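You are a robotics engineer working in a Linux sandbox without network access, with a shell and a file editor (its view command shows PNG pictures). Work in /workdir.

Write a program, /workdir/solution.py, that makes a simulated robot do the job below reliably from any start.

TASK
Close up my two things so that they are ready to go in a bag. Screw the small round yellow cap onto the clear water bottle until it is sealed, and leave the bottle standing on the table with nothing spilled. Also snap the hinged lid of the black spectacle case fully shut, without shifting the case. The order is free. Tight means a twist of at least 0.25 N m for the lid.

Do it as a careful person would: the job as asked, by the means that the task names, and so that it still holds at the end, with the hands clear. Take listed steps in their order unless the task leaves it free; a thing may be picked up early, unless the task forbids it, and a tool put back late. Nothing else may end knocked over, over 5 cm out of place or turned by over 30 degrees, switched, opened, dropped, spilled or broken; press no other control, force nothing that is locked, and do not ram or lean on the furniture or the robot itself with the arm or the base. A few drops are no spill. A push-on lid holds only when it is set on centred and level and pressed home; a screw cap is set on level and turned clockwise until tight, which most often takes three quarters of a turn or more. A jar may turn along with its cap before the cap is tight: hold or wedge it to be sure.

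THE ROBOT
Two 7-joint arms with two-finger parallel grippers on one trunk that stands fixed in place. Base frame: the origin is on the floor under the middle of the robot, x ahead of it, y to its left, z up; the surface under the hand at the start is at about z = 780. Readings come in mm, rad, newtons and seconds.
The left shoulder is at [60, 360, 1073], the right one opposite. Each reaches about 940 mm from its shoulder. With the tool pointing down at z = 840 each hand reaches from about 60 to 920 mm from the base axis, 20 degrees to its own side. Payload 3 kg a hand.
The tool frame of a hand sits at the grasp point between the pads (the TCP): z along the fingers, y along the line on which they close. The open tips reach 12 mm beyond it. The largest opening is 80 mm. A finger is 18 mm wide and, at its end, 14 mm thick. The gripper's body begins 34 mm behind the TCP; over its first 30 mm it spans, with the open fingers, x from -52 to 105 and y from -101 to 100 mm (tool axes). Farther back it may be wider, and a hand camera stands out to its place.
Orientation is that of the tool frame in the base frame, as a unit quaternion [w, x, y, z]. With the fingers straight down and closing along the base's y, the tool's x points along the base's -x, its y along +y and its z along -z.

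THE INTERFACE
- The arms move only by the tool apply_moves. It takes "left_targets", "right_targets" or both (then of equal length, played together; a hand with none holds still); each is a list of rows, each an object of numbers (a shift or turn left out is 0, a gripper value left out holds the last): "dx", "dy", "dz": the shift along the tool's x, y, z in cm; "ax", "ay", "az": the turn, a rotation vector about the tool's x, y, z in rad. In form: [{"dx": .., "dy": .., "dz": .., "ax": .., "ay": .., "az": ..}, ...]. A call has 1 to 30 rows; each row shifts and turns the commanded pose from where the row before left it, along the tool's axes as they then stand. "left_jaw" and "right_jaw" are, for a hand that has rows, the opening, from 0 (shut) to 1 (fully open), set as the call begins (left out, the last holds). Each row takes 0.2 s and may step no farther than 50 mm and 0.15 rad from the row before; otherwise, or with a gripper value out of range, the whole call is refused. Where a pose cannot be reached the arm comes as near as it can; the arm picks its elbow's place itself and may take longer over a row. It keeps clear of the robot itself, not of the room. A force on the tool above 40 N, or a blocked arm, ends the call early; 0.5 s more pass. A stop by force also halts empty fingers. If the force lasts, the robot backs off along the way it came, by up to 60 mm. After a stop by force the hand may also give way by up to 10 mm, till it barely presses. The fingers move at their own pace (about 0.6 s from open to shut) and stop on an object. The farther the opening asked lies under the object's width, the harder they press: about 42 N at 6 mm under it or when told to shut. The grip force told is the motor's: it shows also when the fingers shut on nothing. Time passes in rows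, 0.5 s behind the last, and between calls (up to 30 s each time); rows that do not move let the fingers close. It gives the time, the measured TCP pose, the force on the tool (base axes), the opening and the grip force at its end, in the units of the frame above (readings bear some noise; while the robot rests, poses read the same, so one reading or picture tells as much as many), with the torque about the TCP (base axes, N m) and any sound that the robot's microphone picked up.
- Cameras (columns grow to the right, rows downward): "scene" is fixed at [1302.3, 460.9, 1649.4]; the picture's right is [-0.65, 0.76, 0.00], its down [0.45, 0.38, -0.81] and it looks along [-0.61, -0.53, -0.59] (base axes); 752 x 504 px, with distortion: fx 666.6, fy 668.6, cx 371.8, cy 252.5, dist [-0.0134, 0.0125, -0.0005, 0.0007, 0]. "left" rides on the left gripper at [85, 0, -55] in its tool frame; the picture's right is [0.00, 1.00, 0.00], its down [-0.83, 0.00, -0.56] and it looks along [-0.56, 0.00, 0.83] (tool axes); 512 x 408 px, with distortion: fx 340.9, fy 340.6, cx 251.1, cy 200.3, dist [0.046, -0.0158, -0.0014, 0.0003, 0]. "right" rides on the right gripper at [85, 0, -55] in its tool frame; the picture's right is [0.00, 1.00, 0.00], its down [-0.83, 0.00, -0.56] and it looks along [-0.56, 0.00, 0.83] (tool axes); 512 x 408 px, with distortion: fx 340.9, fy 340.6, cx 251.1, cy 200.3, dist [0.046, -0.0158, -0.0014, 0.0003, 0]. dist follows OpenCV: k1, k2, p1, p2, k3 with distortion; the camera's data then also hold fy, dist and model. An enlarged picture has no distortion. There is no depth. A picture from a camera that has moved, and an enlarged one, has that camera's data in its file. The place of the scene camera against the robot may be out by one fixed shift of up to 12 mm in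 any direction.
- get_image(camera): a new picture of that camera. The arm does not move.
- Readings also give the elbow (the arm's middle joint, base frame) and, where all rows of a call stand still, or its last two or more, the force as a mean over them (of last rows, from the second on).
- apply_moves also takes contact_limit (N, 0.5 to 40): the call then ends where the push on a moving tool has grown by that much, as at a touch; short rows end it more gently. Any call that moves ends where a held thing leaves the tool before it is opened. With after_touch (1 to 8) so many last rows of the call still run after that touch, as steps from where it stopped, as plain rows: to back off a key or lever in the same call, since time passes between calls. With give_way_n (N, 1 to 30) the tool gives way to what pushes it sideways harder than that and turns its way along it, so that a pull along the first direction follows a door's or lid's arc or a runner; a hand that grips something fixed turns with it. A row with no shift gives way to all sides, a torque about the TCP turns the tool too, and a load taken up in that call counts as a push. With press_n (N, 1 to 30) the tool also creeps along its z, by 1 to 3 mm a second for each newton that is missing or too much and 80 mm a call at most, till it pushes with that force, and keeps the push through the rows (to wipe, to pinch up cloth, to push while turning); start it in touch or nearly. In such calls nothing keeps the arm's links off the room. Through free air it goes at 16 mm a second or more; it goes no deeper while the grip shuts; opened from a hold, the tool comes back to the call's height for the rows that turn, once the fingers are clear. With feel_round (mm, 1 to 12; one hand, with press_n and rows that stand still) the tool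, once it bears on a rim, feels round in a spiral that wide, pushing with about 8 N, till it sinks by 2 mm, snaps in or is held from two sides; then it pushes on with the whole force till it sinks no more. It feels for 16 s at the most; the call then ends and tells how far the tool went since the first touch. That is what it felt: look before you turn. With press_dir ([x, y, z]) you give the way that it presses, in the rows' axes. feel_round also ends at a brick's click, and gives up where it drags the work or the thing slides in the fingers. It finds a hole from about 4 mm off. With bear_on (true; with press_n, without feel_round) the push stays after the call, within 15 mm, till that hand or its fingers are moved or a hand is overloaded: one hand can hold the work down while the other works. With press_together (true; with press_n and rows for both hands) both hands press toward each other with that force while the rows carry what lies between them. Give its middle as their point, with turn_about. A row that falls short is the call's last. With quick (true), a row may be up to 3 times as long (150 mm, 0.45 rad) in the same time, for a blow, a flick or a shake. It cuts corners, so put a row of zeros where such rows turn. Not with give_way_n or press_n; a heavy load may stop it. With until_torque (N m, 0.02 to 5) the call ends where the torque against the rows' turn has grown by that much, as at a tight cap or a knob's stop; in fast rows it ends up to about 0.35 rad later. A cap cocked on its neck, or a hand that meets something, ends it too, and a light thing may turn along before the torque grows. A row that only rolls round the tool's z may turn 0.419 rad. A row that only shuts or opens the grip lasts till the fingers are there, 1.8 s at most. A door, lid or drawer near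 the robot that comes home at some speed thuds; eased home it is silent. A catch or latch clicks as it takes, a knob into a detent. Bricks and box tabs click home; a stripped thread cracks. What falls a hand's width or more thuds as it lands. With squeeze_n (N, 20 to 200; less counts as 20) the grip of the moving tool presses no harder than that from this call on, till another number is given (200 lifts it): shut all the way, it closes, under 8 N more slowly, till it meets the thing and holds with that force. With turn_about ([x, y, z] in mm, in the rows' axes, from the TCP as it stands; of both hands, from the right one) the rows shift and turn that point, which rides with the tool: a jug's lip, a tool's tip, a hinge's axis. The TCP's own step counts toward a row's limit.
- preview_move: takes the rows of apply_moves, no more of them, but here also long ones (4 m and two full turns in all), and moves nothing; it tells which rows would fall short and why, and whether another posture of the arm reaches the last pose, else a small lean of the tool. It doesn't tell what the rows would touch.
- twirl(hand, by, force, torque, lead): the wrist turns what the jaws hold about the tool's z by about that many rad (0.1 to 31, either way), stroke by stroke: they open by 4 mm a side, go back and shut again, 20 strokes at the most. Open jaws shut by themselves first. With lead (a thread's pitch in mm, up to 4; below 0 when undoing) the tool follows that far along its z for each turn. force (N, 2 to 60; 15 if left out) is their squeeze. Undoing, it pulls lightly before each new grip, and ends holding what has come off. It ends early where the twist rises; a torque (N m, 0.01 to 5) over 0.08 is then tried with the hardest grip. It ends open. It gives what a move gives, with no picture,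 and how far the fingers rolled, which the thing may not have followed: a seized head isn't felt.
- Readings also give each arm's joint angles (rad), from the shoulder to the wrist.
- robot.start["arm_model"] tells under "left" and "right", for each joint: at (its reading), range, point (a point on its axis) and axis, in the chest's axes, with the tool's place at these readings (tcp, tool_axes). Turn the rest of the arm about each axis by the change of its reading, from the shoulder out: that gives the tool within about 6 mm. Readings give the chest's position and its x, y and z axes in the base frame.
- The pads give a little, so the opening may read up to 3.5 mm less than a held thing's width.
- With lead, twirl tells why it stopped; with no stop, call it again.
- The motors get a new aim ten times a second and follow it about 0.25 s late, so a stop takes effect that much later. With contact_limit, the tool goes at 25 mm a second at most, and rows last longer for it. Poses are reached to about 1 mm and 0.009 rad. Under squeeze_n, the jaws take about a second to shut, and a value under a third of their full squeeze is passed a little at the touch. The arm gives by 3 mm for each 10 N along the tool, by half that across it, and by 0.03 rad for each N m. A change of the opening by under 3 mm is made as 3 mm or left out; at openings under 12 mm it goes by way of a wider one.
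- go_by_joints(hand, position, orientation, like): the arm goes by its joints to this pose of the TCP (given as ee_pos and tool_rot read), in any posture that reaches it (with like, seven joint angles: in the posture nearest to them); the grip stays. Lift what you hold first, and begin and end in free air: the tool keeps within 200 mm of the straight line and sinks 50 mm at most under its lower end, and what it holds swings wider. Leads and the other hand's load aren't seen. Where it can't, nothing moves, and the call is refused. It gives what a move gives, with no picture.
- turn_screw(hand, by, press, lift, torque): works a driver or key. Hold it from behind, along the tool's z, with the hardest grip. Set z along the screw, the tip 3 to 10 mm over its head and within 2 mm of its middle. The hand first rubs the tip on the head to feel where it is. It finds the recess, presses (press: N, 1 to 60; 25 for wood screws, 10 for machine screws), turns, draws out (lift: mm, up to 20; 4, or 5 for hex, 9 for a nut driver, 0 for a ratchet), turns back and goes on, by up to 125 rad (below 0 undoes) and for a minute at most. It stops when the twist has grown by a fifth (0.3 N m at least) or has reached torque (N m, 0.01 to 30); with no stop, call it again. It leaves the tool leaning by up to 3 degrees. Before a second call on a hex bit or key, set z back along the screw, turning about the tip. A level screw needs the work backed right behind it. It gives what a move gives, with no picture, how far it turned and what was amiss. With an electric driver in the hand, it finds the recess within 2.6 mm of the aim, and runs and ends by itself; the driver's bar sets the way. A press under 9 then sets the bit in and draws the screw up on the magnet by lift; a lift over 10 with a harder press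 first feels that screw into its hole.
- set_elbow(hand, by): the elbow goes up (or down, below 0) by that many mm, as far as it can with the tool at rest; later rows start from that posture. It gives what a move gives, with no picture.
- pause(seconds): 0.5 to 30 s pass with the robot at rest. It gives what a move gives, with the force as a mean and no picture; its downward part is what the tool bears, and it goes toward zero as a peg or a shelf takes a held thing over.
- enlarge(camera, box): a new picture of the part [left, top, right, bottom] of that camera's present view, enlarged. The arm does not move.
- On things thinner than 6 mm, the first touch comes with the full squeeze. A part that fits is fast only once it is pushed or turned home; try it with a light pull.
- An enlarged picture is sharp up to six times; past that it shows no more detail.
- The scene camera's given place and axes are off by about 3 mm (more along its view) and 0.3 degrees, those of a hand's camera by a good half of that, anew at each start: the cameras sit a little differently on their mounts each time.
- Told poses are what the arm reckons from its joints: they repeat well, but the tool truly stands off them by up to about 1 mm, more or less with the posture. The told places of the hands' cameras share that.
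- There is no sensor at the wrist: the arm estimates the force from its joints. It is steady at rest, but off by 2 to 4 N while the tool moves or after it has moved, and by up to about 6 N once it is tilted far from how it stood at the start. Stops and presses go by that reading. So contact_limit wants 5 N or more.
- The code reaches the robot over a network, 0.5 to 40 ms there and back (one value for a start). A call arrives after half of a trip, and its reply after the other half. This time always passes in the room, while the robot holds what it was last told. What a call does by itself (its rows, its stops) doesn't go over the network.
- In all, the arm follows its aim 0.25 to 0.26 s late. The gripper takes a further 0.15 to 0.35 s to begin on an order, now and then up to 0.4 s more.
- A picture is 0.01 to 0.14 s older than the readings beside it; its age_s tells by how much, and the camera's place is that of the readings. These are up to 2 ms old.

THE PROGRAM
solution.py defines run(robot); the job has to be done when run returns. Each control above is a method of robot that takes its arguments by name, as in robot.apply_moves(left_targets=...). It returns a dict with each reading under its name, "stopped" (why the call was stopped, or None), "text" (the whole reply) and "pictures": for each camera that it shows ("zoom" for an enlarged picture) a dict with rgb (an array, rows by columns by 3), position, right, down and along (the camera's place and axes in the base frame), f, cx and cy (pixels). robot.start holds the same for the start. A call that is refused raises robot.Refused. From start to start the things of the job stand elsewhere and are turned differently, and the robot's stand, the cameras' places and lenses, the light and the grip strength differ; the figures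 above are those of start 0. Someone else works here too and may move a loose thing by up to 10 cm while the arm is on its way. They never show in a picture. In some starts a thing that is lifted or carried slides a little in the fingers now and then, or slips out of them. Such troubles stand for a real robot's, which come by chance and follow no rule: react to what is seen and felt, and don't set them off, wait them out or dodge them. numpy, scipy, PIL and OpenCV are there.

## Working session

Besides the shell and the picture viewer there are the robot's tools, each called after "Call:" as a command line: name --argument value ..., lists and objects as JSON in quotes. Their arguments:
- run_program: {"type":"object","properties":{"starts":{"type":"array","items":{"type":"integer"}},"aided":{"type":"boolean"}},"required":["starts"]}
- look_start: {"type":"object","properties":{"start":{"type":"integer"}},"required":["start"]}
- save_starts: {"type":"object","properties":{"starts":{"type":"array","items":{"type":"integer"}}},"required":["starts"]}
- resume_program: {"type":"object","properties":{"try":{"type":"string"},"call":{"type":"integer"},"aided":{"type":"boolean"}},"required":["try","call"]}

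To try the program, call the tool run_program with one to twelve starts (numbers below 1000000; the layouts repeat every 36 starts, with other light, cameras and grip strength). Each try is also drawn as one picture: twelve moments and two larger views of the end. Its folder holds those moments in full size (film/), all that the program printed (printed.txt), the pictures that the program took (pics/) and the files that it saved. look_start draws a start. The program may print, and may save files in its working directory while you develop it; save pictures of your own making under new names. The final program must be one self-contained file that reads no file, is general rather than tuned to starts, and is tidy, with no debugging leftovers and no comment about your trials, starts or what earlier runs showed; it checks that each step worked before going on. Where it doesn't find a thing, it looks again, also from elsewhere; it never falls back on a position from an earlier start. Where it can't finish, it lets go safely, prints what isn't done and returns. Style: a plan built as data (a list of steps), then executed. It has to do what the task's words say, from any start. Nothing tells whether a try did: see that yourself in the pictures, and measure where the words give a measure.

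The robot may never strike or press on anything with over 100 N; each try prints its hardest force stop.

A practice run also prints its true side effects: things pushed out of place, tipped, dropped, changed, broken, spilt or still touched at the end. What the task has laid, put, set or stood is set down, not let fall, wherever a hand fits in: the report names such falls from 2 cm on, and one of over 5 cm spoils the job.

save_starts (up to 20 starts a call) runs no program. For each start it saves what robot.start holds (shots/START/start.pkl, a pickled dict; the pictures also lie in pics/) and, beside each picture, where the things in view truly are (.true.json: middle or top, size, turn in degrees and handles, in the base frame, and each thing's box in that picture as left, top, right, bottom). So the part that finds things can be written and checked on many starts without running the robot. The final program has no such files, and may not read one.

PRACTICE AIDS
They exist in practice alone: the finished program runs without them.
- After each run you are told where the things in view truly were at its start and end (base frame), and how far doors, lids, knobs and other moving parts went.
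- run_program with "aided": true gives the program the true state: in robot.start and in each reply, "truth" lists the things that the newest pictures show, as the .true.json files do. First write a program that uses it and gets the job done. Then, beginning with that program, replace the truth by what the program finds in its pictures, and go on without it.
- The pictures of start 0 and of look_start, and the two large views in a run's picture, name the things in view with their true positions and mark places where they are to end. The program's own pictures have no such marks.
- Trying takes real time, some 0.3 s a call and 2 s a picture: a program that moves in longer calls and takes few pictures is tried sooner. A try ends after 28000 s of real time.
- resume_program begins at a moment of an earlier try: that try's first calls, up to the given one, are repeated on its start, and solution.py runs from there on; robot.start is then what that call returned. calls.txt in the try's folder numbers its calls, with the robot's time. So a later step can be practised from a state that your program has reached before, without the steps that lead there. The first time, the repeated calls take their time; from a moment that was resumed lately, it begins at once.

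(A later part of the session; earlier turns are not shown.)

```bash
cd /workdir && ls && wc -l src/* && cat src/a_head.py src/b_geom.py
```

```text
dev
kin0.py
m0.png
m1.png
m2.png
m2.py
m3.png
m4.png
pics
runs
shots
solution.py
src
start0
tab.py
   58 src/a_head.py
   98 src/b_geom.py
  118 src/c_kin.py
  265 src/d_vision.py
   81 src/e_motion.py
   99 src/f_routes.py
   22 src/z_log.py
  741 total
"""Screw the yellow cap onto the water bottle and snap the spectacle case shut.

Lengths are in mm and angles in rad, in the base frame unless said otherwise.
A pose is a pair (position, rotation matrix) of a hand's tool frame.
"""
import math
from collections import namedtuple

import cv2
import numpy as np
from scipy.optimize import minimize
from scipy.sparse import csr_matrix
from scipy.sparse.csgraph import dijkstra
from scipy.spatial.transform import Rotation

DEG = math.pi / 180
UP = np.array([0.0, 0.0, 1.0])

# ---------------------------------------------------------------- sizes of the things

TABLE = 780.0
CAP_RADIUS, CAP_HEIGHT = 16.0, 13.0
BOTTLE_RADIUS = 32.0
RING_RADIUS, RING_FOOT, RING_TOP = 15.8, TABLE + 197.2, TABLE + 202.3
LABEL_FOOT, LABEL_TOP = TABLE + 58, TABLE + 113
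MOUTH = TABLE + 213.0                       # top of the bottle's neck
CAP_SEATED, CAP_TIGHT = MOUTH - 6.4, MOUTH - 9.3      # height of the cap's lower edge
CASE_LENGTH, CASE_WIDTH, CASE_HALF_HEIGHT = 165.0, 100.0, 21.0
HINGE_BACK = 51.0                           # from the middle of the case to its hinge
CASE_CORNER = 32.0
CASE_PROFILE = [(0, 0), (6, 14), (12, 19), (23, 21)]  # each half as (inset from its rim, height over it)
# places on the lid as (distance from the hinge, height over the lid's rim)
LID_CREST = (92.0, 21.7)                    # the corner by which the lid is pressed down
LID_PINCH, LID_PINCH_SLOPE = (78.0, 19.5), 9 * DEG    # where the lid's wall is pinched

# ---------------------------------------------------------------- sizes of the robot

FINGERTIP, FINGER_HALF_WIDTH, FULL_OPENING = 12.0, 9.0, 80.0
# two edges where a finger meets its dark pad, in the tool frame, with y counted from the pad's face
PAD_SEAMS = [((9.0, 8.7, 7.5), (9.0, 8.7, -3.5)), ((6.0, 7.8, -5.2), (-4.0, 7.8, -5.2))]
JOINT_MARGIN = 0.08
STRAIGHT_ELBOW = 0.66
# (link, x, y, z, radius): from the shoulder with all joints at zero, y towards the other arm
LINK_BALLS = [(2, 0, 0, 120, 66), (2, 10, 0, 220, 66), (3, 82, 45, 316, 66), (3, 82, -45, 316, 66),
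              (3, 10, 0, 400, 64), (4, 0, 0, 480, 62), (4, 0, 55, 550, 48), (4, 0, 85, 620, 46),
              (4, 0, 82, 700, 54), (5, 0, 0, 700, 58), (5, -44, 0, 700, 52), (5, -88, 0, 655, 50),
              (5, -88, 0, 700, 50), (5, -88, 0, 745, 48), (6, -88, 0, 785, 48), (6, -122, -48, 785, 36)]
# (x, y, z, radius) in the tool frame: the gripper's body, the box on it, the camera
HAND_BALLS = [(0, y, z, r) for y in (-78, -39, 0, 39, 78) for z, r in ((-56, 27), (-82, 34))]
HAND_BALLS += [(-38, 0, -48, 20), (-38, 0, -72, 20), (55, 0, -88, 14), (90, 0, -62, 26)]

TRAVEL_HEIGHT = MOUTH + 75                  # from here up the hand clears all the things


class Setback(Exception):
    """A step did not go as it should."""


# ---------------------------------------------------------------- geometry

def unit(v):
    return np.asarray(v, float) / np.linalg.norm(v)


def rot(vector):
    return Rotation.from_rotvec(vector).as_matrix()


def rotvec(matrix):
    return Rotation.from_matrix(matrix).as_rotvec()


def point(xy, z):
    return np.array([xy[0], xy[1], z], float)


def apart(a, b):
    """Distance between two places, seen from above."""
    return math.hypot(a[0] - b[0], a[1] - b[1])


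def bearing(origin, target):
    return math.atan2(target[1] - origin[1], target[0] - origin[0])


def tool(yaw=0.0, tilt=0.0, roll=0.0):
    """Fingers down, then raised by tilt towards the bearing yaw, then rolled about themselves."""
    return rot([0, 0, yaw]) @ rot([0, -tilt, 0]) @ np.diag([-1.0, 1.0, -1.0]) @ rot([0, 0, roll])


def backed(pose, by):
    """The pose drawn back along its fingers."""
    return pose[0] - by * pose[1][:, 2], pose[1]


def raised(pose, height=TRAVEL_HEIGHT):
    return point(pose[0], max(height, pose[0][2])), pose[1]


def between(a, b, step, turn):
    """Poses after a up to b, at most step and turn apart."""
    twist = rotvec(a[1].T @ b[1])
    count = max(1, math.ceil(np.linalg.norm(b[0] - a[0]) / step), math.ceil(np.linalg.norm(twist) / turn))
    return [(a[0] + (b[0] - a[0]) * k / count, a[1] @ rot(twist * k / count)) for k in range(1, count + 1)]


# A box with rounded edges; a ball and a post are special cases of it.
Shape = namedtuple("Shape", "centre axes half radius")


def ball(centre, radius):
    return Shape(centre, np.eye(3), np.zeros(3), radius)


def post(xy, foot, top, radius):
    return Shape(point(xy, (foot + top) / 2), np.eye(3), np.array([0, 0, (top - foot) / 2]), radius)


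def distance_to(shapes, points):
    """Distance of each point from the nearest shape."""
    nearest = np.full(points.shape[:-1], 1e3)
    for shape in shapes:
        beyond = np.maximum(np.abs((points - shape.centre) @ shape.axes) - shape.half, 0)
        nearest = np.minimum(nearest, np.linalg.norm(beyond, axis=-1) - shape.radius)
    return nearest


def bottle_shapes(xy):
    return [post(xy, TABLE, TABLE + 130, BOTTLE_RADIUS), post(xy, TABLE, TABLE + 165, 25),
            post(xy, TABLE, MOUTH - 10, 17)]


class Case(namedtuple("Case", "x y yaw angle")):
    """Middle of the case, bearing from there to its hinge, and how far the lid stands open."""

    @property
    def axes(self):
        """Columns: towards the hinge, along the hinge, up."""
        return rot([0, 0, self.yaw])

    @property
    def hinge(self):
        return point(self, TABLE + CASE_HALF_HEIGHT) + HINGE_BACK * self.axes[:, 0]

    def lid_axes(self, angle=None):
        return self.axes @ rot([0, self.angle if angle is None else angle, 0])

    def on_lid(self, out, over, along=0.0, angle=None):
        return self.hinge + self.lid_axes(angle) @ [-out, along, over]

    def shapes(self):
        half = np.array([CASE_WIDTH, CASE_LENGTH, CASE_HALF_HEIGHT]) / 2 - 8
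        return [Shape(point(self, TABLE + CASE_HALF_HEIGHT / 2), self.axes, half, 8),
                Shape(self.on_lid(HINGE_BACK, CASE_HALF_HEIGHT / 2), self.lid_axes(), half, 8)]
```

```bash
cd /workdir && cat src/c_kin.py src/e_motion.py
```

```text
# ---------------------------------------------------------------- kinematics

class Arm:
    """Kinematics of one arm, and a set of balls that encloses it."""

    def __init__(self, side, start):
        model = start["arm_model"][side]
        self.low, self.high = np.array(model["range"], float).T
        points = np.array(model["point"], float) + start["chest position"]
        axes = np.array([unit(a) for a in model["axis"]])
        tcp = np.array(model["tcp"], float) + start["chest position"]
        frame = Rotation.from_matrix(np.array(model["tool_axes"]).T).as_matrix()
        for j, reading in enumerate(model["at"]):       # turn back to all-zero readings
            back, about = rot(-reading * axes[j]), points[j].copy()
            points[j + 1:] = (points[j + 1:] - about) @ back.T + about
            axes[j + 1:] = axes[j + 1:] @ back.T
            tcp, frame = back @ (tcp - about) + about, back @ frame
        self.points, self.axes, self.tcp, self.frame = points, axes, tcp, frame
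        self.shoulder = points[0]
        self.skew = np.array([np.cross(np.eye(3), a) for a in axes])
        self.skew2 = self.skew @ self.skew
        links, hand = np.array(LINK_BALLS, float), np.array(HAND_BALLS, float)
        inward = np.array([1.0, -np.sign(self.shoulder[1]), 1.0])
        self.ball_link = [b[0] for b in LINK_BALLS] + [6] * len(hand)
        self.ball_at = np.vstack([links[:, 1:4] * inward + self.shoulder, hand[:, :3] @ frame.T + tcp])
        self.ball_radius = np.concatenate([links[:, 4], hand[:, 3]])

    def links(self, q):
        """Rotation and shift of each link, for joint angles of shape (n, 7)."""
        turn = np.eye(3) + np.sin(q)[..., None, None] * self.skew + (1 - np.cos(q))[..., None, None] * self.skew2
        shift = self.points - (turn @ self.points[..., None])[..., 0]
        for j in range(1, 7):
            shift[:, j] = (turn[:, j - 1] @ shift[:, j, :, None])[..., 0] + shift[:, j - 1]
            turn[:, j] = turn[:, j - 1] @ turn[:, j]
        return turn, shift

    def balls(self, q):
        turn, shift = self.links(q)
        return (turn[:, self.ball_link] @ self.ball_at[..., None])[..., 0] + shift[:, self.ball_link]

    def shapes(self, q):
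        return [ball(*b) for b in zip(self.balls(q[None])[0], self.ball_radius)]

    def clearance(self, q, shapes):
        """How far the arm keeps from the shapes and the table, for each posture."""
        centres = self.balls(q)
        gaps = np.minimum(distance_to(shapes, centres), centres[..., 2] - TABLE)
        return (gaps - self.ball_radius).min(axis=1)

    def solve(self, q, p, R, rounds):
        """Least-motion inverse kinematics from the postures q; also tells which arrive."""
        q = np.array(q, float)
        p, R = np.broadcast_to(p, (len(q), 3)), np.broadcast_to(R, (len(q), 3, 3))
        busy = np.arange(len(q))
        for _ in range(rounds):
            turn, shift = self.links(q[busy])
            at = turn[:, 6] @ self.tcp + shift[:, 6]
            twist = rotvec(R[busy] @ (turn[:, 6] @ self.frame).transpose(0, 2, 1))
            miss = np.concatenate([(p[busy] - at) / 300, twist], 1)
            size = np.linalg.norm(miss, axis=1)
            axes = (turn @ self.axes[..., None])[..., 0]
            points = (turn @ self.points[..., None])[..., 0] + shift
            J = np.concatenate([np.cross(axes, at[:, None] - points) / 300, axes], 2)
            damped = J.transpose(0, 2, 1) @ J + (1e-3 + 0.05 * size ** 2)[:, None, None] * np.eye(6)
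            step = (J @ np.linalg.solve(damped, miss[..., None]))[..., 0]
            q[busy] = np.clip(q[busy] + step, self.low + JOINT_MARGIN / 2, self.high - JOINT_MARGIN / 2)
            busy = busy[size > 3e-3]
            if not len(busy):
                break
        good = (self.slack(q) > JOINT_MARGIN) & (q[:, 3] > STRAIGHT_ELBOW)
        good[busy] = False
        return q, good

    def slack(self, q):
        return np.minimum(q - self.low, self.high - q).min(axis=1)


# A way for one hand: its cost, its poses, and what the step wants to know about it.
Route = namedtuple("Route", "cost poses choice")
Planned = namedtuple("Planned", "route posture final_posture clearance")

# postures from which the search sets out: elbow up, in or out, with the wrist straight or turned over
UPRIGHT_SEEDS = [(0.3 - 0.7 * swing, 0.4, swing, 1.7, 0.0, 1.0, roll)
                 for swing in (-0.6, 0.0, 0.6) for roll in (-2.6, -0.8, 1.0)]
OVERTURNED_SEEDS = [(0.4 - 0.7 * swing, 0.5, swing, 2.0, wrist, 1.2, roll)
                    for swing in (-0.6, 0.0, 0.6) for wrist in (-2.1, 2.1) for roll in (-1.0, 0.3)]


def plan(arm, routes, shapes, seeds=UPRIGHT_SEEDS, now=None, least=6.0):
    """The best route and the posture to begin it in, or None. With now, the way there counts too."""
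    if not routes:
        return None
    ways = [r.poses[:1] + [m for a, b in zip(r.poses, r.poses[1:]) for m in between(a, b, 45, 0.4)] for r in routes]
    which = np.repeat(np.arange(len(routes)), len(seeds))
    q = first = np.tile(np.array(seeds, float), (len(routes), 1))
    gap, slack = np.full(len(q), 1e3), np.full(len(q), 1e3)
    for k in range(max(map(len, ways))):
        p, R = (np.array([way[min(k, len(way) - 1)][i] for way in ways])[which] for i in (0, 1))
        q, good = arm.solve(q, p, R, 12 if k else 40)
        first = first if k else q
        gap, slack = np.minimum(gap, arm.clearance(q, shapes)), np.minimum(slack, arm.slack(q))
        good &= gap > least
        if not good.any():
            return None
        which, q, first, gap, slack = (a[good] for a in (which, q, first, gap, slack))
    cost = (np.array([r.cost for r in routes])[which] + np.maximum(0, 40 - gap) / 12
            + 5 * np.maximum(0, 0.4 - slack) + 0.3 * np.abs(first[:, 2]))
    if now is not None:
        cost += 0.08 * np.abs(first - now).sum(axis=1)
    for i in np.argsort(cost)[:40]:
        if now is not None:
            on_the_way = arm.clearance(np.linspace(now, first[i], 16), shapes)
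            if on_the_way.min() < min(25.0, on_the_way[0] - 3, on_the_way[-1] - 3):
                continue
        return Planned(routes[which[i]], first[i], q[i], gap[i])
    return None


# ---------------------------------------------------------------- the hands

class Hand:
    """One arm of the robot: its readings, the pose it was last told, and its moves."""

    def __init__(self, side, robot, readings):
        self.side, self.robot, self.readings = side, robot, readings
        self.arm = Arm(side, robot.start)
        self.aim = self.pose
        self.heard = ""

    def read(self, name):
        return np.array(self.readings[f"{self.side}_{name}"], float)

    @property
    def pose(self):
        return self.read("ee_pos"), Rotation.from_quat(np.roll(self.read("tool_rot"), -1)).as_matrix()

    @property
    def posture(self):
        return self.read("joint angles")

    @property
    def width(self):
        return float(self.read("width"))

    def call(self, name, **arguments):
        try:
            reply = getattr(self.robot, name)(**arguments)
        except self.robot.Refused as refusal:
            raise Setback(f"{name} was refused: {refusal}") from refusal
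        self.readings.update(reply)
        self.heard += "".join(line for line in reply["text"].splitlines() if "heard" in line)
        return reply

    def play(self, rows, **options):
        reply = self.call("apply_moves", **{f"{self.side}_targets": rows}, **options)
        if reply["stopped"] or "press_n" in options:
            self.aim = self.pose
        return reply["stopped"]

    def attempt(self, poses, step=35.0, turn=0.12, **options):
        """Goes through the poses in straight lines; returns why it was stopped, if it was."""
        way = [self.aim]
        for pose in poses:
            way += between(way[-1], pose, step, turn)
        for i in range(0, len(way) - 1, 30):
            part = way[i:i + 31]
            rows = [dict(zip(("dx", "dy", "dz", "ax", "ay", "az"),
                             map(float, [*(a[1].T @ (b[0] - a[0]) / 10), *rotvec(a[1].T @ b[1])])))
                    for a, b in zip(part, part[1:])]
            self.aim = part[-1]
            stopped = self.play(rows, **options)
            if stopped:
                return stopped
        return None

    def move(self, poses, **options):
        stopped = self.attempt(poses, **options)
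        if not stopped and np.linalg.norm(self.pose[0] - self.aim[0]) > 7:
            self.aim, stopped = self.pose, "it fell short"
        if stopped:
            raise Setback(f"the {self.side} hand was stopped: {stopped}")

    def open(self, width=FULL_OPENING):
        self.play([{}], **{f"{self.side}_jaw": width / FULL_OPENING})

    def grip(self, force):
        self.play([{}], **{f"{self.side}_jaw": 0.0}, squeeze_n=force)
        return self.width

    def swing(self, pose, posture):
        """Goes by the joints, through free air."""
        quaternion = np.roll(Rotation.from_matrix(pose[1]).as_quat(), 1)
        reply = self.call("go_by_joints", hand=self.side, position=pose[0].tolist(),
                          orientation=quaternion.tolist(), like=posture.tolist())
        self.aim = self.pose
        if reply["stopped"]:
            raise Setback(f"the {self.side} arm was stopped: {reply['stopped']}")
```

```bash
cd /workdir && cat src/d_vision.py
```

```text
# ---------------------------------------------------------------- pictures

WOOD = np.array([165.0, 112.0, 72.0], np.float32)       # every picture is balanced to this desk colour
DESK_X, DESK_Y = (340.0, 1100.0), (-620.0, 620.0)       # the part of the desk that is searched


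def ramp(values, zero, one):
    return np.clip((values - zero) / (one - zero), 0, 1)


def white_balance(picture):
    """Gains that bring the desk's wood in this picture to WOOD."""
    rgb = picture["rgb"].reshape(-1, 3).astype(np.float32) + 1
    r, g, b = rgb.T
    woody = (r > 1.15 * g) & (r < 2 * g) & (g > 1.15 * b) & (g < 2.3 * b) & (r > 60)
    return WOOD / np.median(rgb[woody], axis=0) if woody.mean() > 0.03 else np.ones(3, np.float32)


def desk_grid(cell, height):
    x, y = np.meshgrid(np.arange(*DESK_X, cell), np.arange(*DESK_Y, cell), indexing="ij")
    return np.stack([x, y, np.full_like(x, height)], axis=-1)


class View:
    """A picture, its camera, and maps of what its pixels look like."""

    def __init__(self, picture, gains, shift=0.0, screens=()):
        self.position = np.array(picture["position"], float) + shift
        self.axes = np.array([picture[k] for k in ("right", "down", "along")], float)
        self.focal = np.array([picture["f"], picture.get("fy", picture["f"])], float)
        self.centre = np.array([picture["cx"], picture["cy"]], float)
        self.distortion = picture.get("dist")
        self.rgb = cv2.GaussianBlur(picture["rgb"].astype(np.float32), (0, 0), 0.6) * gains.astype(np.float32)
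        self.clear = np.ones(self.rgb.shape[:2], np.float32)        # 0 where the robot is in the way
        for corners in screens:
            if self.depth(corners).min() > 15:
                cv2.fillConvexPoly(self.clear, np.round(self.hull(corners)).astype(np.int32), 0)
        r, g, b = np.moveaxis(self.rgb, -1, 0)
        total = r + g + b + 20
        wood_hue = (WOOD[1] - WOOD[2]) / (WOOD[0] - WOOD[2])
        warmth, light = (r - b) / (r + b + 12), total / (WOOD.sum() + 20)
        self.maps = {
            "yellow": ramp((g - b - wood_hue * (r - b) - 3 * np.maximum(0, g - r)) / total, 0.01, 0.11),
            "black": ramp(np.abs(warmth), 0.34, 0.14) * ramp(light, 1.05, 0.75),
            "label": np.maximum(ramp(warmth, 0.25, 0.12) * ramp(light, 0.8, 1.1), ramp((g - r) / total, 0.02, 0.08)),
        }

    def depth(self, points):
        return (points - self.position) @ self.axes[2]

    def scale(self, place):
        """Pixels to a mm at this place."""
        return self.focal[0] / max(self.depth(place), 20.0)

    def project(self, points):
        local = (points - self.position) @ self.axes.T
        xy = local[..., :2] / np.maximum(local[..., 2:], 1.0)
        if self.distortion is not None:
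            k1, k2, p1, p2, k3 = self.distortion
            x, y = np.clip(xy[..., 0], -1, 1), np.clip(xy[..., 1], -1, 1)
            r2 = x * x + y * y
            radial = r2 * (k1 + r2 * (k2 + r2 * k3))
            xy = xy + np.stack([x * radial + 2 * p1 * x * y + p2 * (r2 + 2 * x * x),
                                y * radial + 2 * p2 * x * y + p1 * (r2 + 2 * y * y)], axis=-1)
        return np.clip(xy * self.focal + self.centre, -5000, 5000)

    def on_level(self, pixel, height):
        """About where a pixel's ray meets a level plane."""
        ray = np.append((pixel - self.centre) / self.focal, 1) @ self.axes
        return self.position + ray * (height - self.position[2]) / min(ray[2], -0.05)

    def hull(self, points):
        return cv2.convexHull(self.project(points).astype(np.float32))[:, 0].astype(float)

    @staticmethod
    def sample(image, pixels):
        """The image at pixels of shape (rows, columns, 2); zero outside it."""
        return cv2.remap(image, pixels.astype(np.float32), None, cv2.INTER_LINEAR)

    def shows(self, points):
        """The share of these points that nothing of the robot hides and that lie in the picture."""
        return float(self.sample(self.clear, self.project(points)[None]).mean())


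def finger_screens(pose, width):
    """The corners of the four convex pieces that enclose a hand's fingers."""
    sections = [(13, -1, 16), (-10, -1, 17), (-40, 6, 36)]      # z, and from where to where outside the gap
    return [np.array([pose[0] + pose[1] @ [x, side * (width / 2 + y), z]
                      for z, *span in pair for y in span for x in (-10, 10)])
            for side in (1, -1) for pair in zip(sections, sections[1:])]


def mount_error(view, pose, width):
    """How far a hand's camera sits off its told place, in the tool frame: seen from the seams of its pads."""
    seam = np.vstack([np.linspace(a, b, 6) for a, b in PAD_SEAMS]) + [0, width / 2, 0]
    sides = np.array([np.vstack([(seam + [0, across, 0]) * [1, side, 1] for side in (1, -1)]) for across in (0.6, -0.6)])
    light = np.log(cv2.GaussianBlur(view.rgb.sum(axis=2), (0, 0), 1.5) + 30)
    error = np.zeros(3)
    for step in (1.0, 0.15):
        tries = error + step * np.mgrid[-8:9, -8:9, -8:9].reshape(3, -1).T
        pale, dark = (view.sample(light, view.project(pose[0] + (points - tries[:, None]) @ pose[1].T)) for points in sides)
        error = tries[np.argmax((pale - dark).mean(axis=1) - (pale - dark).std(axis=1) / 2)]
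    return error


# ---------------------------------------------------------------- fitting outlines to pictures

def circle(radius, height, count=24):
    turn = np.linspace(0, 2 * math.pi, count, endpoint=False)
    return np.stack([radius * np.cos(turn), radius * np.sin(turn), np.full(count, height)], axis=1)


def drum(radius, height):
    return np.vstack([circle(radius, 0), circle(radius, height)])


def half_case():
    """Points on one half of the case as (towards the hinge, along it, over the rim), from the hinge."""
    turn = (np.arange(20) // 5 + np.arange(20) % 5 / 4) * math.pi / 2
    corner = np.sign(np.stack([np.cos(turn[2::5]), np.sin(turn[2::5])], 1)).repeat(5, axis=0)
    rim = corner * (np.array([CASE_WIDTH, CASE_LENGTH]) / 2 - CASE_CORNER)
    outward = np.stack([np.cos(turn), np.sin(turn)], 1)
    return np.vstack([np.column_stack([rim + (CASE_CORNER - inset) * outward - [HINGE_BACK, 0], np.full(20, over)])
                      for inset, over in CASE_PROFILE])


CAP_POINTS, RING_POINTS = drum(CAP_RADIUS, CAP_HEIGHT), drum(RING_RADIUS, RING_TOP - RING_FOOT)
CAPPED_POINTS = drum(CAP_RADIUS, CAP_TIGHT + CAP_HEIGHT - RING_FOOT)
HALF_CASE = half_case()


def case_solids(values):
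    case = Case(*values)
    return [case.hinge + HALF_CASE * [1, 1, -1] @ case.axes.T, case.hinge + HALF_CASE @ case.lid_axes().T]


def outline(view, solids, count=64):
    """Points round the joint outline of convex solids, with their outward normals and spacing."""
    hulls = [view.hull(points) for points in solids]
    sides = [np.roll(hull, -1, axis=0) - hull for hull in hulls]
    lengths = [np.linalg.norm(side, axis=1) + 1e-9 for side in sides]
    normals = [side[:, ::-1] * [1, -1] / length[:, None] for side, length in zip(sides, lengths)]
    parts = []
    for i, (hull, side, length) in enumerate(zip(hulls, sides, lengths)):
        ends = np.cumsum(length)
        along = (np.arange(count) + 0.5) * ends[-1] / count
        k = np.searchsorted(ends, along)
        at = hull[k] + side[k] * (1 - (ends[k] - along) / length[k])[:, None]
        share = np.ones(count)
        for j in range(len(hulls)):
            if j != i:
                share *= ramp((at @ normals[j].T - (hulls[j] * normals[j]).sum(1)).max(axis=1), 0, 3)
        parts.append((at, normals[i][k], share * ends[-1] / count))
    return [np.concatenate(column) for column in zip(*parts)]


def edge_evidence(view, colour, solids, reach):
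    """For each point of the outline: how the colour falls across it, and its length in view and in all."""
    at, normal, length = outline(view, solids)
    offsets = np.array([-1, -0.5, -0.2, 0.2, 0.5, 1])[:, None, None]
    pixels = at + offsets * max(reach * view.scale(solids[0][0]), 2.0) * normal
    across = view.sample(view.maps[colour], pixels)
    return across[:3] - across[:2:-1], length * view.sample(view.clear, pixels).min(axis=0), length


Sighting = namedtuple("Sighting", "values quality seen")


def judge(views, colour, solids, reach, least=0.3):
    """The share of the visible outline that is a true edge, and the best share of it that is visible."""
    good = visible = seen = 0.0
    for view in views:
        falls, in_view, length = edge_evidence(view, colour, solids, reach)
        good += in_view @ (falls.max(axis=0) > least) / length.sum()
        visible += in_view.sum() / length.sum()
        seen = max(seen, in_view.sum() / length.sum())
    return good / max(visible, 1e-6), seen


def fit(views, colour, solids_for, start, units, reaches):
    """Moves a model until its outline lies on the edge of the colour; units tell what counts as a mm."""
    values, units = np.array(start, float), np.array(units, float)
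    for reach in reaches:
        def loss(change):
            solids = solids_for(values + change * units)
            evidence = (edge_evidence(view, colour, solids, reach) for view in views)
            return -sum(falls.mean(axis=0) @ in_view / length.sum() for falls, in_view, length in evidence)
        simplex = np.vstack([np.zeros(len(values)), 0.7 * reach * np.eye(len(values))])
        best = minimize(loss, simplex[0], method="Nelder-Mead",
                        options=dict(initial_simplex=simplex, xatol=0.04 * reach, fatol=1, maxfev=220))
        values = values + best.x * units
    return Sighting(values, *judge(views, colour, solids_for(values), reaches[-1]))


def fit_round(views, points, place, reaches=(4, 1.5)):
    """Fits an upright yellow drum whose foot is near this place, at that height."""
    found = fit(views, "yellow", lambda xy: [points + point(xy, place[2])], place[:2], (1, 1), reaches)
    return found._replace(values=point(found.values, place[2]))


def fit_case(views, case, reaches=(9, 3)):
    found = fit(views, "black", case_solids, case, (1, 1, 0.8 * DEG, 0.8 * DEG), reaches)
    return found._replace(values=Case(*found.values))


def peaks(score, grid, count, least):
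    """The places of the highest peaks of a map."""
    rows, columns = np.nonzero((score >= cv2.dilate(score, np.ones((13, 13)))) & (score > least))
    return [grid[rows[i], columns[i]] for i in np.argsort(-score[rows, columns])[:count]]


def band_mean(image, inner, outer):
    """Mean of a map with cells of 2 mm over a band round each cell."""
    radius = 2 * np.hypot(*np.mgrid[-18:19, -18:19])
    band = ((radius >= inner) & (radius <= outer)).astype(np.float32)
    return cv2.filter2D(image, -1, band / band.sum())


def cap_guesses(view):
    """Places on the desk with a yellow patch of the cap's size."""
    grid = desk_grid(2.0, TABLE + CAP_HEIGHT / 2)
    yellow = view.sample(view.maps["yellow"] * view.clear, view.project(grid))
    score = band_mean(yellow, 0, 15) - 2 * band_mean(yellow, 26, 34)
    return [point(p, TABLE) for p in peaks(score, grid, 3, 0.3)]


def bottle_guesses(view, capped):
    """Places with a yellow ring, or cap, at the height of the neck and a label under it."""
    grid = desk_grid(2.0, RING_TOP + (4 if capped else -2))
    yellow = view.sample(view.maps["yellow"] * view.clear, view.project(grid))
    score = band_mean(yellow, 0 if capped else 13, 18) - band_mean(yellow, 24, 32)
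    ranked = []
    for place in peaks(score, grid, 12, 0.05):
        label = np.vstack([circle(20, z) for z in np.linspace(LABEL_FOOT, LABEL_TOP, 4)]) + point(place, 0)
        under = view.sample(view.maps["label"], view.project(label)[None]).mean()
        ranked.append((-under, point(place, RING_FOOT)))
    return [place for _, place in sorted(ranked, key=lambda entry: entry[0])[:6]]


def case_guesses(view):
    """Poses of the case whose outline best covers a black patch in the picture."""
    black = cv2.morphologyEx((view.maps["black"] * view.clear > 0.5).astype(np.uint8), cv2.MORPH_CLOSE, np.ones((3, 3)))
    count, labels, stats, centres = cv2.connectedComponentsWithStats(cv2.morphologyEx(black, cv2.MORPH_OPEN, np.ones((7, 7))))
    ranked = []
    for patch in range(1, count):
        middle = view.on_level(centres[patch], TABLE + 35)
        area = stats[patch, cv2.CC_STAT_AREA] / view.scale(middle) ** 2 / (CASE_LENGTH * CASE_WIDTH)
        if not (0.4 < area < 3 and DESK_X[0] < middle[0] < DESK_X[1] and DESK_Y[0] < middle[1] < DESK_Y[1]):
            continue
        for yaw in range(-180, 180, 20):
            for angle in (0, 50, 100):
                case = Case(middle[0], middle[1], yaw * DEG, angle * DEG)
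                for _ in range(3):
                    drawn, tried = np.zeros_like(black), case
                    for points in case_solids(case):
                        cv2.fillConvexPoly(drawn, np.round(view.hull(points)).astype(np.int32), 1)
                    drawn[view.clear == 0] = 0
                    m = cv2.moments(drawn, True)
                    off = middle - view.on_level(np.array([m["m10"], m["m01"]]) / max(m["m00"], 1), TABLE + 35)
                    case = case._replace(x=case.x + off[0], y=case.y + off[1])
                shared = np.count_nonzero(labels[drawn > 0] == patch)
                ranked.append((shared / (m["m00"] + stats[patch, cv2.CC_STAT_AREA] - shared), tried))
    return [case for overlap, case in sorted(ranked, reverse=True)[:4] if overlap > 0.55]
```

```bash
cd /workdir && cat src/f_routes.py src/z_log.py; cat dev/lay.py dev/vlib.py dev/util.py dev/mont.py; cat /tmp/v.py
```

```text
# ---------------------------------------------------------------- routes: the ways to do each thing

NECK_GRIP = RING_TOP                        # height at which the bottle is carried
CARRY_LIFT = 8.0
BODY_GRIP, BODY_SHORT = TABLE + 97, 5.0     # height of the hold on the bottle, and TCP short of its axis
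TIP_OVER_TABLE = 2.2


def leaning_tools(arm, place, tilts, turns):
    """(cost, rotation) of tools that close level: upright all round, or leaning away from the shoulder."""
    out = bearing(arm.shoulder, place)
    tools = [(abs(turn) / 200, tool(out + turn * DEG)) for turn in range(-180, 180, 30)]
    for tilt in tilts:
        tools += [(0.3 + tilt / 15 + abs(turn) / 60 + roll / 4, tool(out + turn * DEG, tilt * DEG, roll))
                  for turn in turns for roll in (0.0, math.pi)]
    return tools


def carry_route(path, R, cost=0.0):
    """Over the bottle, onto its neck, along the path just off the table, and away."""
    grip, leave = (point(path[0], NECK_GRIP), R), (point(path[-1], NECK_GRIP), R)
    carry = [(point(xy, NECK_GRIP + CARRY_LIFT), R) for xy in path]
    return Route(cost, [raised(backed(grip, 60)), backed(grip, 45), grip, *carry,
                        leave, backed(leave, 45), raised(backed(leave, 60))], R)


def carry_routes(arm, path):
    return [carry_route(path, R, cost)
            for cost, R in leaning_tools(arm, path[0], (10, 20, 30, 38, 46), (-30, 0, 30))]


def cap_route(cap, R, cost=0.0):
    """Over the cap, near it, and on it with the fingertips just off the table."""
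    lowest = FINGERTIP * -R[2, 2] + FINGER_HALF_WIDTH * abs(R[2, 0])
    grip = (point(cap - 0.5 * FINGERTIP * R[:, 2], TABLE + TIP_OVER_TABLE + lowest), R)
    return Route(cost, [raised(backed(grip, 50)), backed(grip, 50), grip], R)


def cap_routes(arm, cap):
    return [cap_route(cap, R, cost) for cost, R in leaning_tools(arm, cap, (6, 12, 20, 28, 36), (-45, -20, 0, 20, 45))]


def hold_route(bottle, yaw):
    """Level, with the camera on top: down beside the bottle, then up to its body."""
    grip = backed((point(bottle, BODY_GRIP), tool(yaw, math.pi / 2, math.pi)), BODY_SHORT)
    return Route(0.0, [raised(backed(grip, 70), MOUTH + 45), backed(grip, 70), backed(grip, 25)], yaw)


def hold_routes(bottle):
    return [hold_route(bottle, yaw * DEG) for yaw in range(-120, 31, 15)]


def screw_route(arm, bottle):
    """Upright over the bottle's mouth, with room to turn both ways."""
    out = bearing(arm.shoulder, bottle)
    turns = [(point(bottle, MOUTH + 4), tool(out + turn * DEG)) for turn in (45, -45, 135)]
    return Route(0.0, [raised(turns[0])] + turns, None)


Pinch = namedtuple("Pinch", "roll along lead end")


def pinch_pose(case, pinch, angle, along_angle=None):
    """The fingers on both faces of the lid's wall, with the lid at this angle."""
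    side = np.array([[0, 0, 1], [pinch.roll, 0, 0], [0, pinch.roll, 0]], float)
    place = case.on_lid(*LID_PINCH, pinch.along, angle if along_angle is None else along_angle)
    return place, case.lid_axes(angle - LID_PINCH_SLOPE) @ side


def swing_route(case, pinch):
    """Over the lid, astride it, round its hinge, and off it. Far out, the hand leads the lid a little."""
    first = pinch_pose(case, pinch, case.angle - pinch.lead, case.angle - pinch.lead / 2)
    arc = [pinch_pose(case, pinch, a) for a in np.linspace(case.angle - pinch.lead, pinch.end, 10)]
    cost = pinch.lead / (3 * DEG) + abs(pinch.along) / 40 + (pinch.end - 54 * DEG) / (6 * DEG)
    return Route(cost, [raised(backed(first, 55)), backed(first, 55), first, *arc,
                        backed(arc[-1], 50), raised(backed(arc[-1], 50))], pinch)


def swing_routes(case):
    return [swing_route(case, Pinch(roll, along, lead * DEG, end * DEG))
            for roll in (1, -1) for along in (0, 25, -25) for lead in (0, 3, 6, 9, 12, 16, 22) for end in (54, 60)
            if case.angle - lead * DEG > end * DEG]


def press_route(case, R, cost=0.0):
    """Shut fingertips on the lid's crest, round the hinge with it all the way down."""
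    lowest = FINGERTIP * -R[2, 2] + FINGER_HALF_WIDTH * abs(R[2, 0])
    tips = [case.on_lid(*LID_CREST, angle=a) + 4 * case.axes[:, 0] for a in np.linspace(case.angle + 6 * DEG, 0, 14)]
    poses = [(point(tip - FINGERTIP * R[:, 2], tip[2] + lowest), R) for tip in tips]
    near = (poses[0][0] + 40 * UP, R)
    return Route(cost, [raised(near), near, *poses], R)


def press_routes(arm, case):
    tools = [(0.0, tool(case.yaw + turn * DEG)) for turn in (90, -90)]
    tools += [(1 + cost, R) for cost, R in leaning_tools(arm, case, (8, 16, 24), (0,))]
    return [press_route(case, R, cost) for cost, R in tools]


# ---------------------------------------------------------------- DEV
import builtins, pickle
np.set_printoptions(precision=1, suppress=True, linewidth=200)
_log = open('log.txt', 'w')
def log(*a):
    _log.write(' '.join(str(x) for x in a) + '\n'); _log.flush()
def print(*a):
    log('PRINT', *a); builtins.print(*a)
def things(reply):
    t = reply.get('truth') or []
    return {x['name']: x for x in (t.get('things', []) if isinstance(t, dict) else t)}
def extra(reply):
    return [l for l in reply['text'].split('\n') if l and not l.startswith(('left_', 'right_', 'chest', 'right joints', 'left joints', 'time_s'))]
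_call = Hand.call
def _logged(self, name, **kw):
    try: r = _call(self, name, **kw)
    except Setback as e:
        log('  !!', e); raise
    log('  %6.1f' % r['time_s'], self.side[0], name, {k: (len(v) if 'targets' in k else v) for k, v in kw.items() if k not in ('position', 'orientation', 'like', 'hand')},
        'tcp', self.pose[0], 'w', self.width, 'F', self.read('ft_force'), 'q', np.round(self.posture, 2).tolist(), *extra(r))
    return r
Hand.call = _logged
import json,glob,numpy as np,pickle
def layout(n):
    T={}
    for f in glob.glob(f'/workdir/shots/{n%36}/pics/*.true.json'):
        for x in json.load(open(f))['things']: T[x['name']]=x
    if 'spectacle case lid' in T: c=np.array(T['spectacle case lid']['pivot'][:2])-[51,0]
    elif 'spectacle case' in T: c=np.array(T['spectacle case']['centre'][:2])
    else: c=np.array(T['lid']['centre'][:2])+[0,250]
    return c, c-[0,250], np.array(T['water bottle']['centre'][:2]), T
if __name__=='__main__':
  for n in range(36):
    c,l,b,T=layout(n)
    print(n,c,l,b,'dcap %.0f'%np.linalg.norm(l-b),'R %.0f L %.0f'%(np.linalg.norm(b-[60,-360]),np.linalg.norm(b-[60,360])))
import sys,pickle,time,json,glob; sys.path.insert(0,'/workdir/dev')
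from lay import layout
from util import load
from PIL import Image
for f in ['a_head','b_geom','c_kin','d_vision']: exec(open(f'/workdir/src/{f}.py').read())
np.set_printoptions(precision=1, suppress=True, linewidth=200)
def draw(view,solids,im=None,k=2,col=(0,255,0)):
    if im is None: im=cv2.resize(np.clip(view.rgb*(0.6+0.4*view.clear[...,None]),0,255).astype(np.uint8),None,fx=k,fy=k,interpolation=cv2.INTER_CUBIC)
    at,n,l=outline(view,solids)
    for p,w in zip(at,l):
        if w>0: cv2.circle(im,(int((p[0]+.5)*k),int((p[1]+.5)*k)),1,col,-1)
    return im
def start_views(n,cal=True):
    s=pickle.load(open(f'/workdir/shots/{n}/start.pkl','rb')); V=[];E=[]
    for h in ('left','right'):
        pose=(np.array(s[h+'_ee_pos']),Rotation.from_quat(np.roll(s[h+'_tool_rot'],-1)).as_matrix())
        p=s['pictures'][h]; g=white_balance(p); e=mount_error(View(p,g),pose,s[h+'_width']); E.append(e)
        V.append(View(p,g,pose[1]@e*cal,finger_screens(pose,80)))
    return V,E
import json, numpy as np, cv2
from PIL import Image
def load(f):
    p=json.load(open(f.replace('.png','.json')))
    for k in ['position','right','down','along','dist']:
        if k in p: p[k]=np.array(p[k],float)
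    p['rgb']=np.array(Image.open(f).convert('RGB')); return p
def project(pic,P):
    d=np.asarray(P,float)-pic['position']; z=d@pic['along']; x=d@pic['right']/z; y=d@pic['down']/z
    if 'dist' in pic:
        k1,k2,p1,p2,k3=pic['dist']; r=x*x+y*y; g=1+k1*r+k2*r*r+k3*r**3
        x,y=x*g+2*p1*x*y+p2*(r+2*x*x), y*g+p1*(r+2*y*y)+2*p2*x*y
    return np.stack([pic['cx']+pic['f']*x,pic['cy']+pic.get('fy',pic['f'])*y],-1)
def rectify(pic,o,ex,ey,w,h,s):
    X,Y=np.meshgrid(np.arange(int(w*s))/s,np.arange(int(h*s))/s)
    U=project(pic,np.array(o,float)+X[...,None]*np.array(ex)+Y[...,None]*np.array(ey)).astype(np.float32)
    return cv2.remap(pic['rgb'],U[...,0],U[...,1],cv2.INTER_CUBIC)
def grid(im,s,step,x0,y0,sx=1,sy=1):
    im=im.copy()
    for i in range(0,int(im.shape[1]/s)+1,step):
        im[::3,min(int(i*s),im.shape[1]-1)]=(0,255,255); cv2.putText(im,str(x0+sx*i),(int(i*s)+1,10),0,.35,(255,0,0))
    for i in range(0,int(im.shape[0]/s)+1,step):
        im[min(int(i*s),im.shape[0]-1),::3]=(0,255,255); cv2.putText(im,str(y0+sy*i),(0,int(i*s)-1),0,.35,(255,0,0))
    return im
import sys
from PIL import Image, ImageDraw
out=sys.argv[1]; cols=int(sys.argv[2]); fs=sys.argv[3:]
sc=1.0
if fs[0].startswith('s='): sc=float(fs[0][2:]); fs=fs[1:]
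ims=[Image.open(f).convert('RGB') for f in fs]
ims=[i.resize((int(i.width*sc),int(i.height*sc)),Image.LANCZOS) for i in ims]
w=max(i.width for i in ims);h=max(i.height for i in ims)
M=Image.new('RGB',(w*cols,h*((len(ims)+cols-1)//cols)))
for k,i in enumerate(ims):
    ImageDraw.Draw(i).text((3,3),'/'.join(fs[k].split('/')[-3:]),fill=(255,0,255))
    M.paste(i,(w*(k%cols),h*(k//cols)))
M.save(out)
exec(open('/workdir/dev/vlib.py').read())
np.set_printoptions(precision=2)
for cal in (False,True):
  EE=[];K=[];C=[];B=[]
  for n in range(36):
    c,cap,b,T=layout(n); V,E=start_views(n,cal); EE+=E
    f=fit_round([V[1]],CAP_POINTS,point(cap,780)); K.append(f.values[:2]-cap)
    f=fit_case([V[0]],Case(c[0],c[1],0,100*DEG)); C.append(np.array(f.values)/[1,1,DEG,DEG]-[*c,0,100])
    for v in V:
        f=fit_round([v],RING_POINTS,point(b,RING_FOOT))
        if f.seen>.9: B.append(f.values[:2]-b)
  for nm,A in (('mount',EE),('cap',K),('case',C),('ring',B)): A=np.array(A); print(cal,nm,'mean',A.mean(0),'sd',A.std(0),'max',abs(A).max(0))
```

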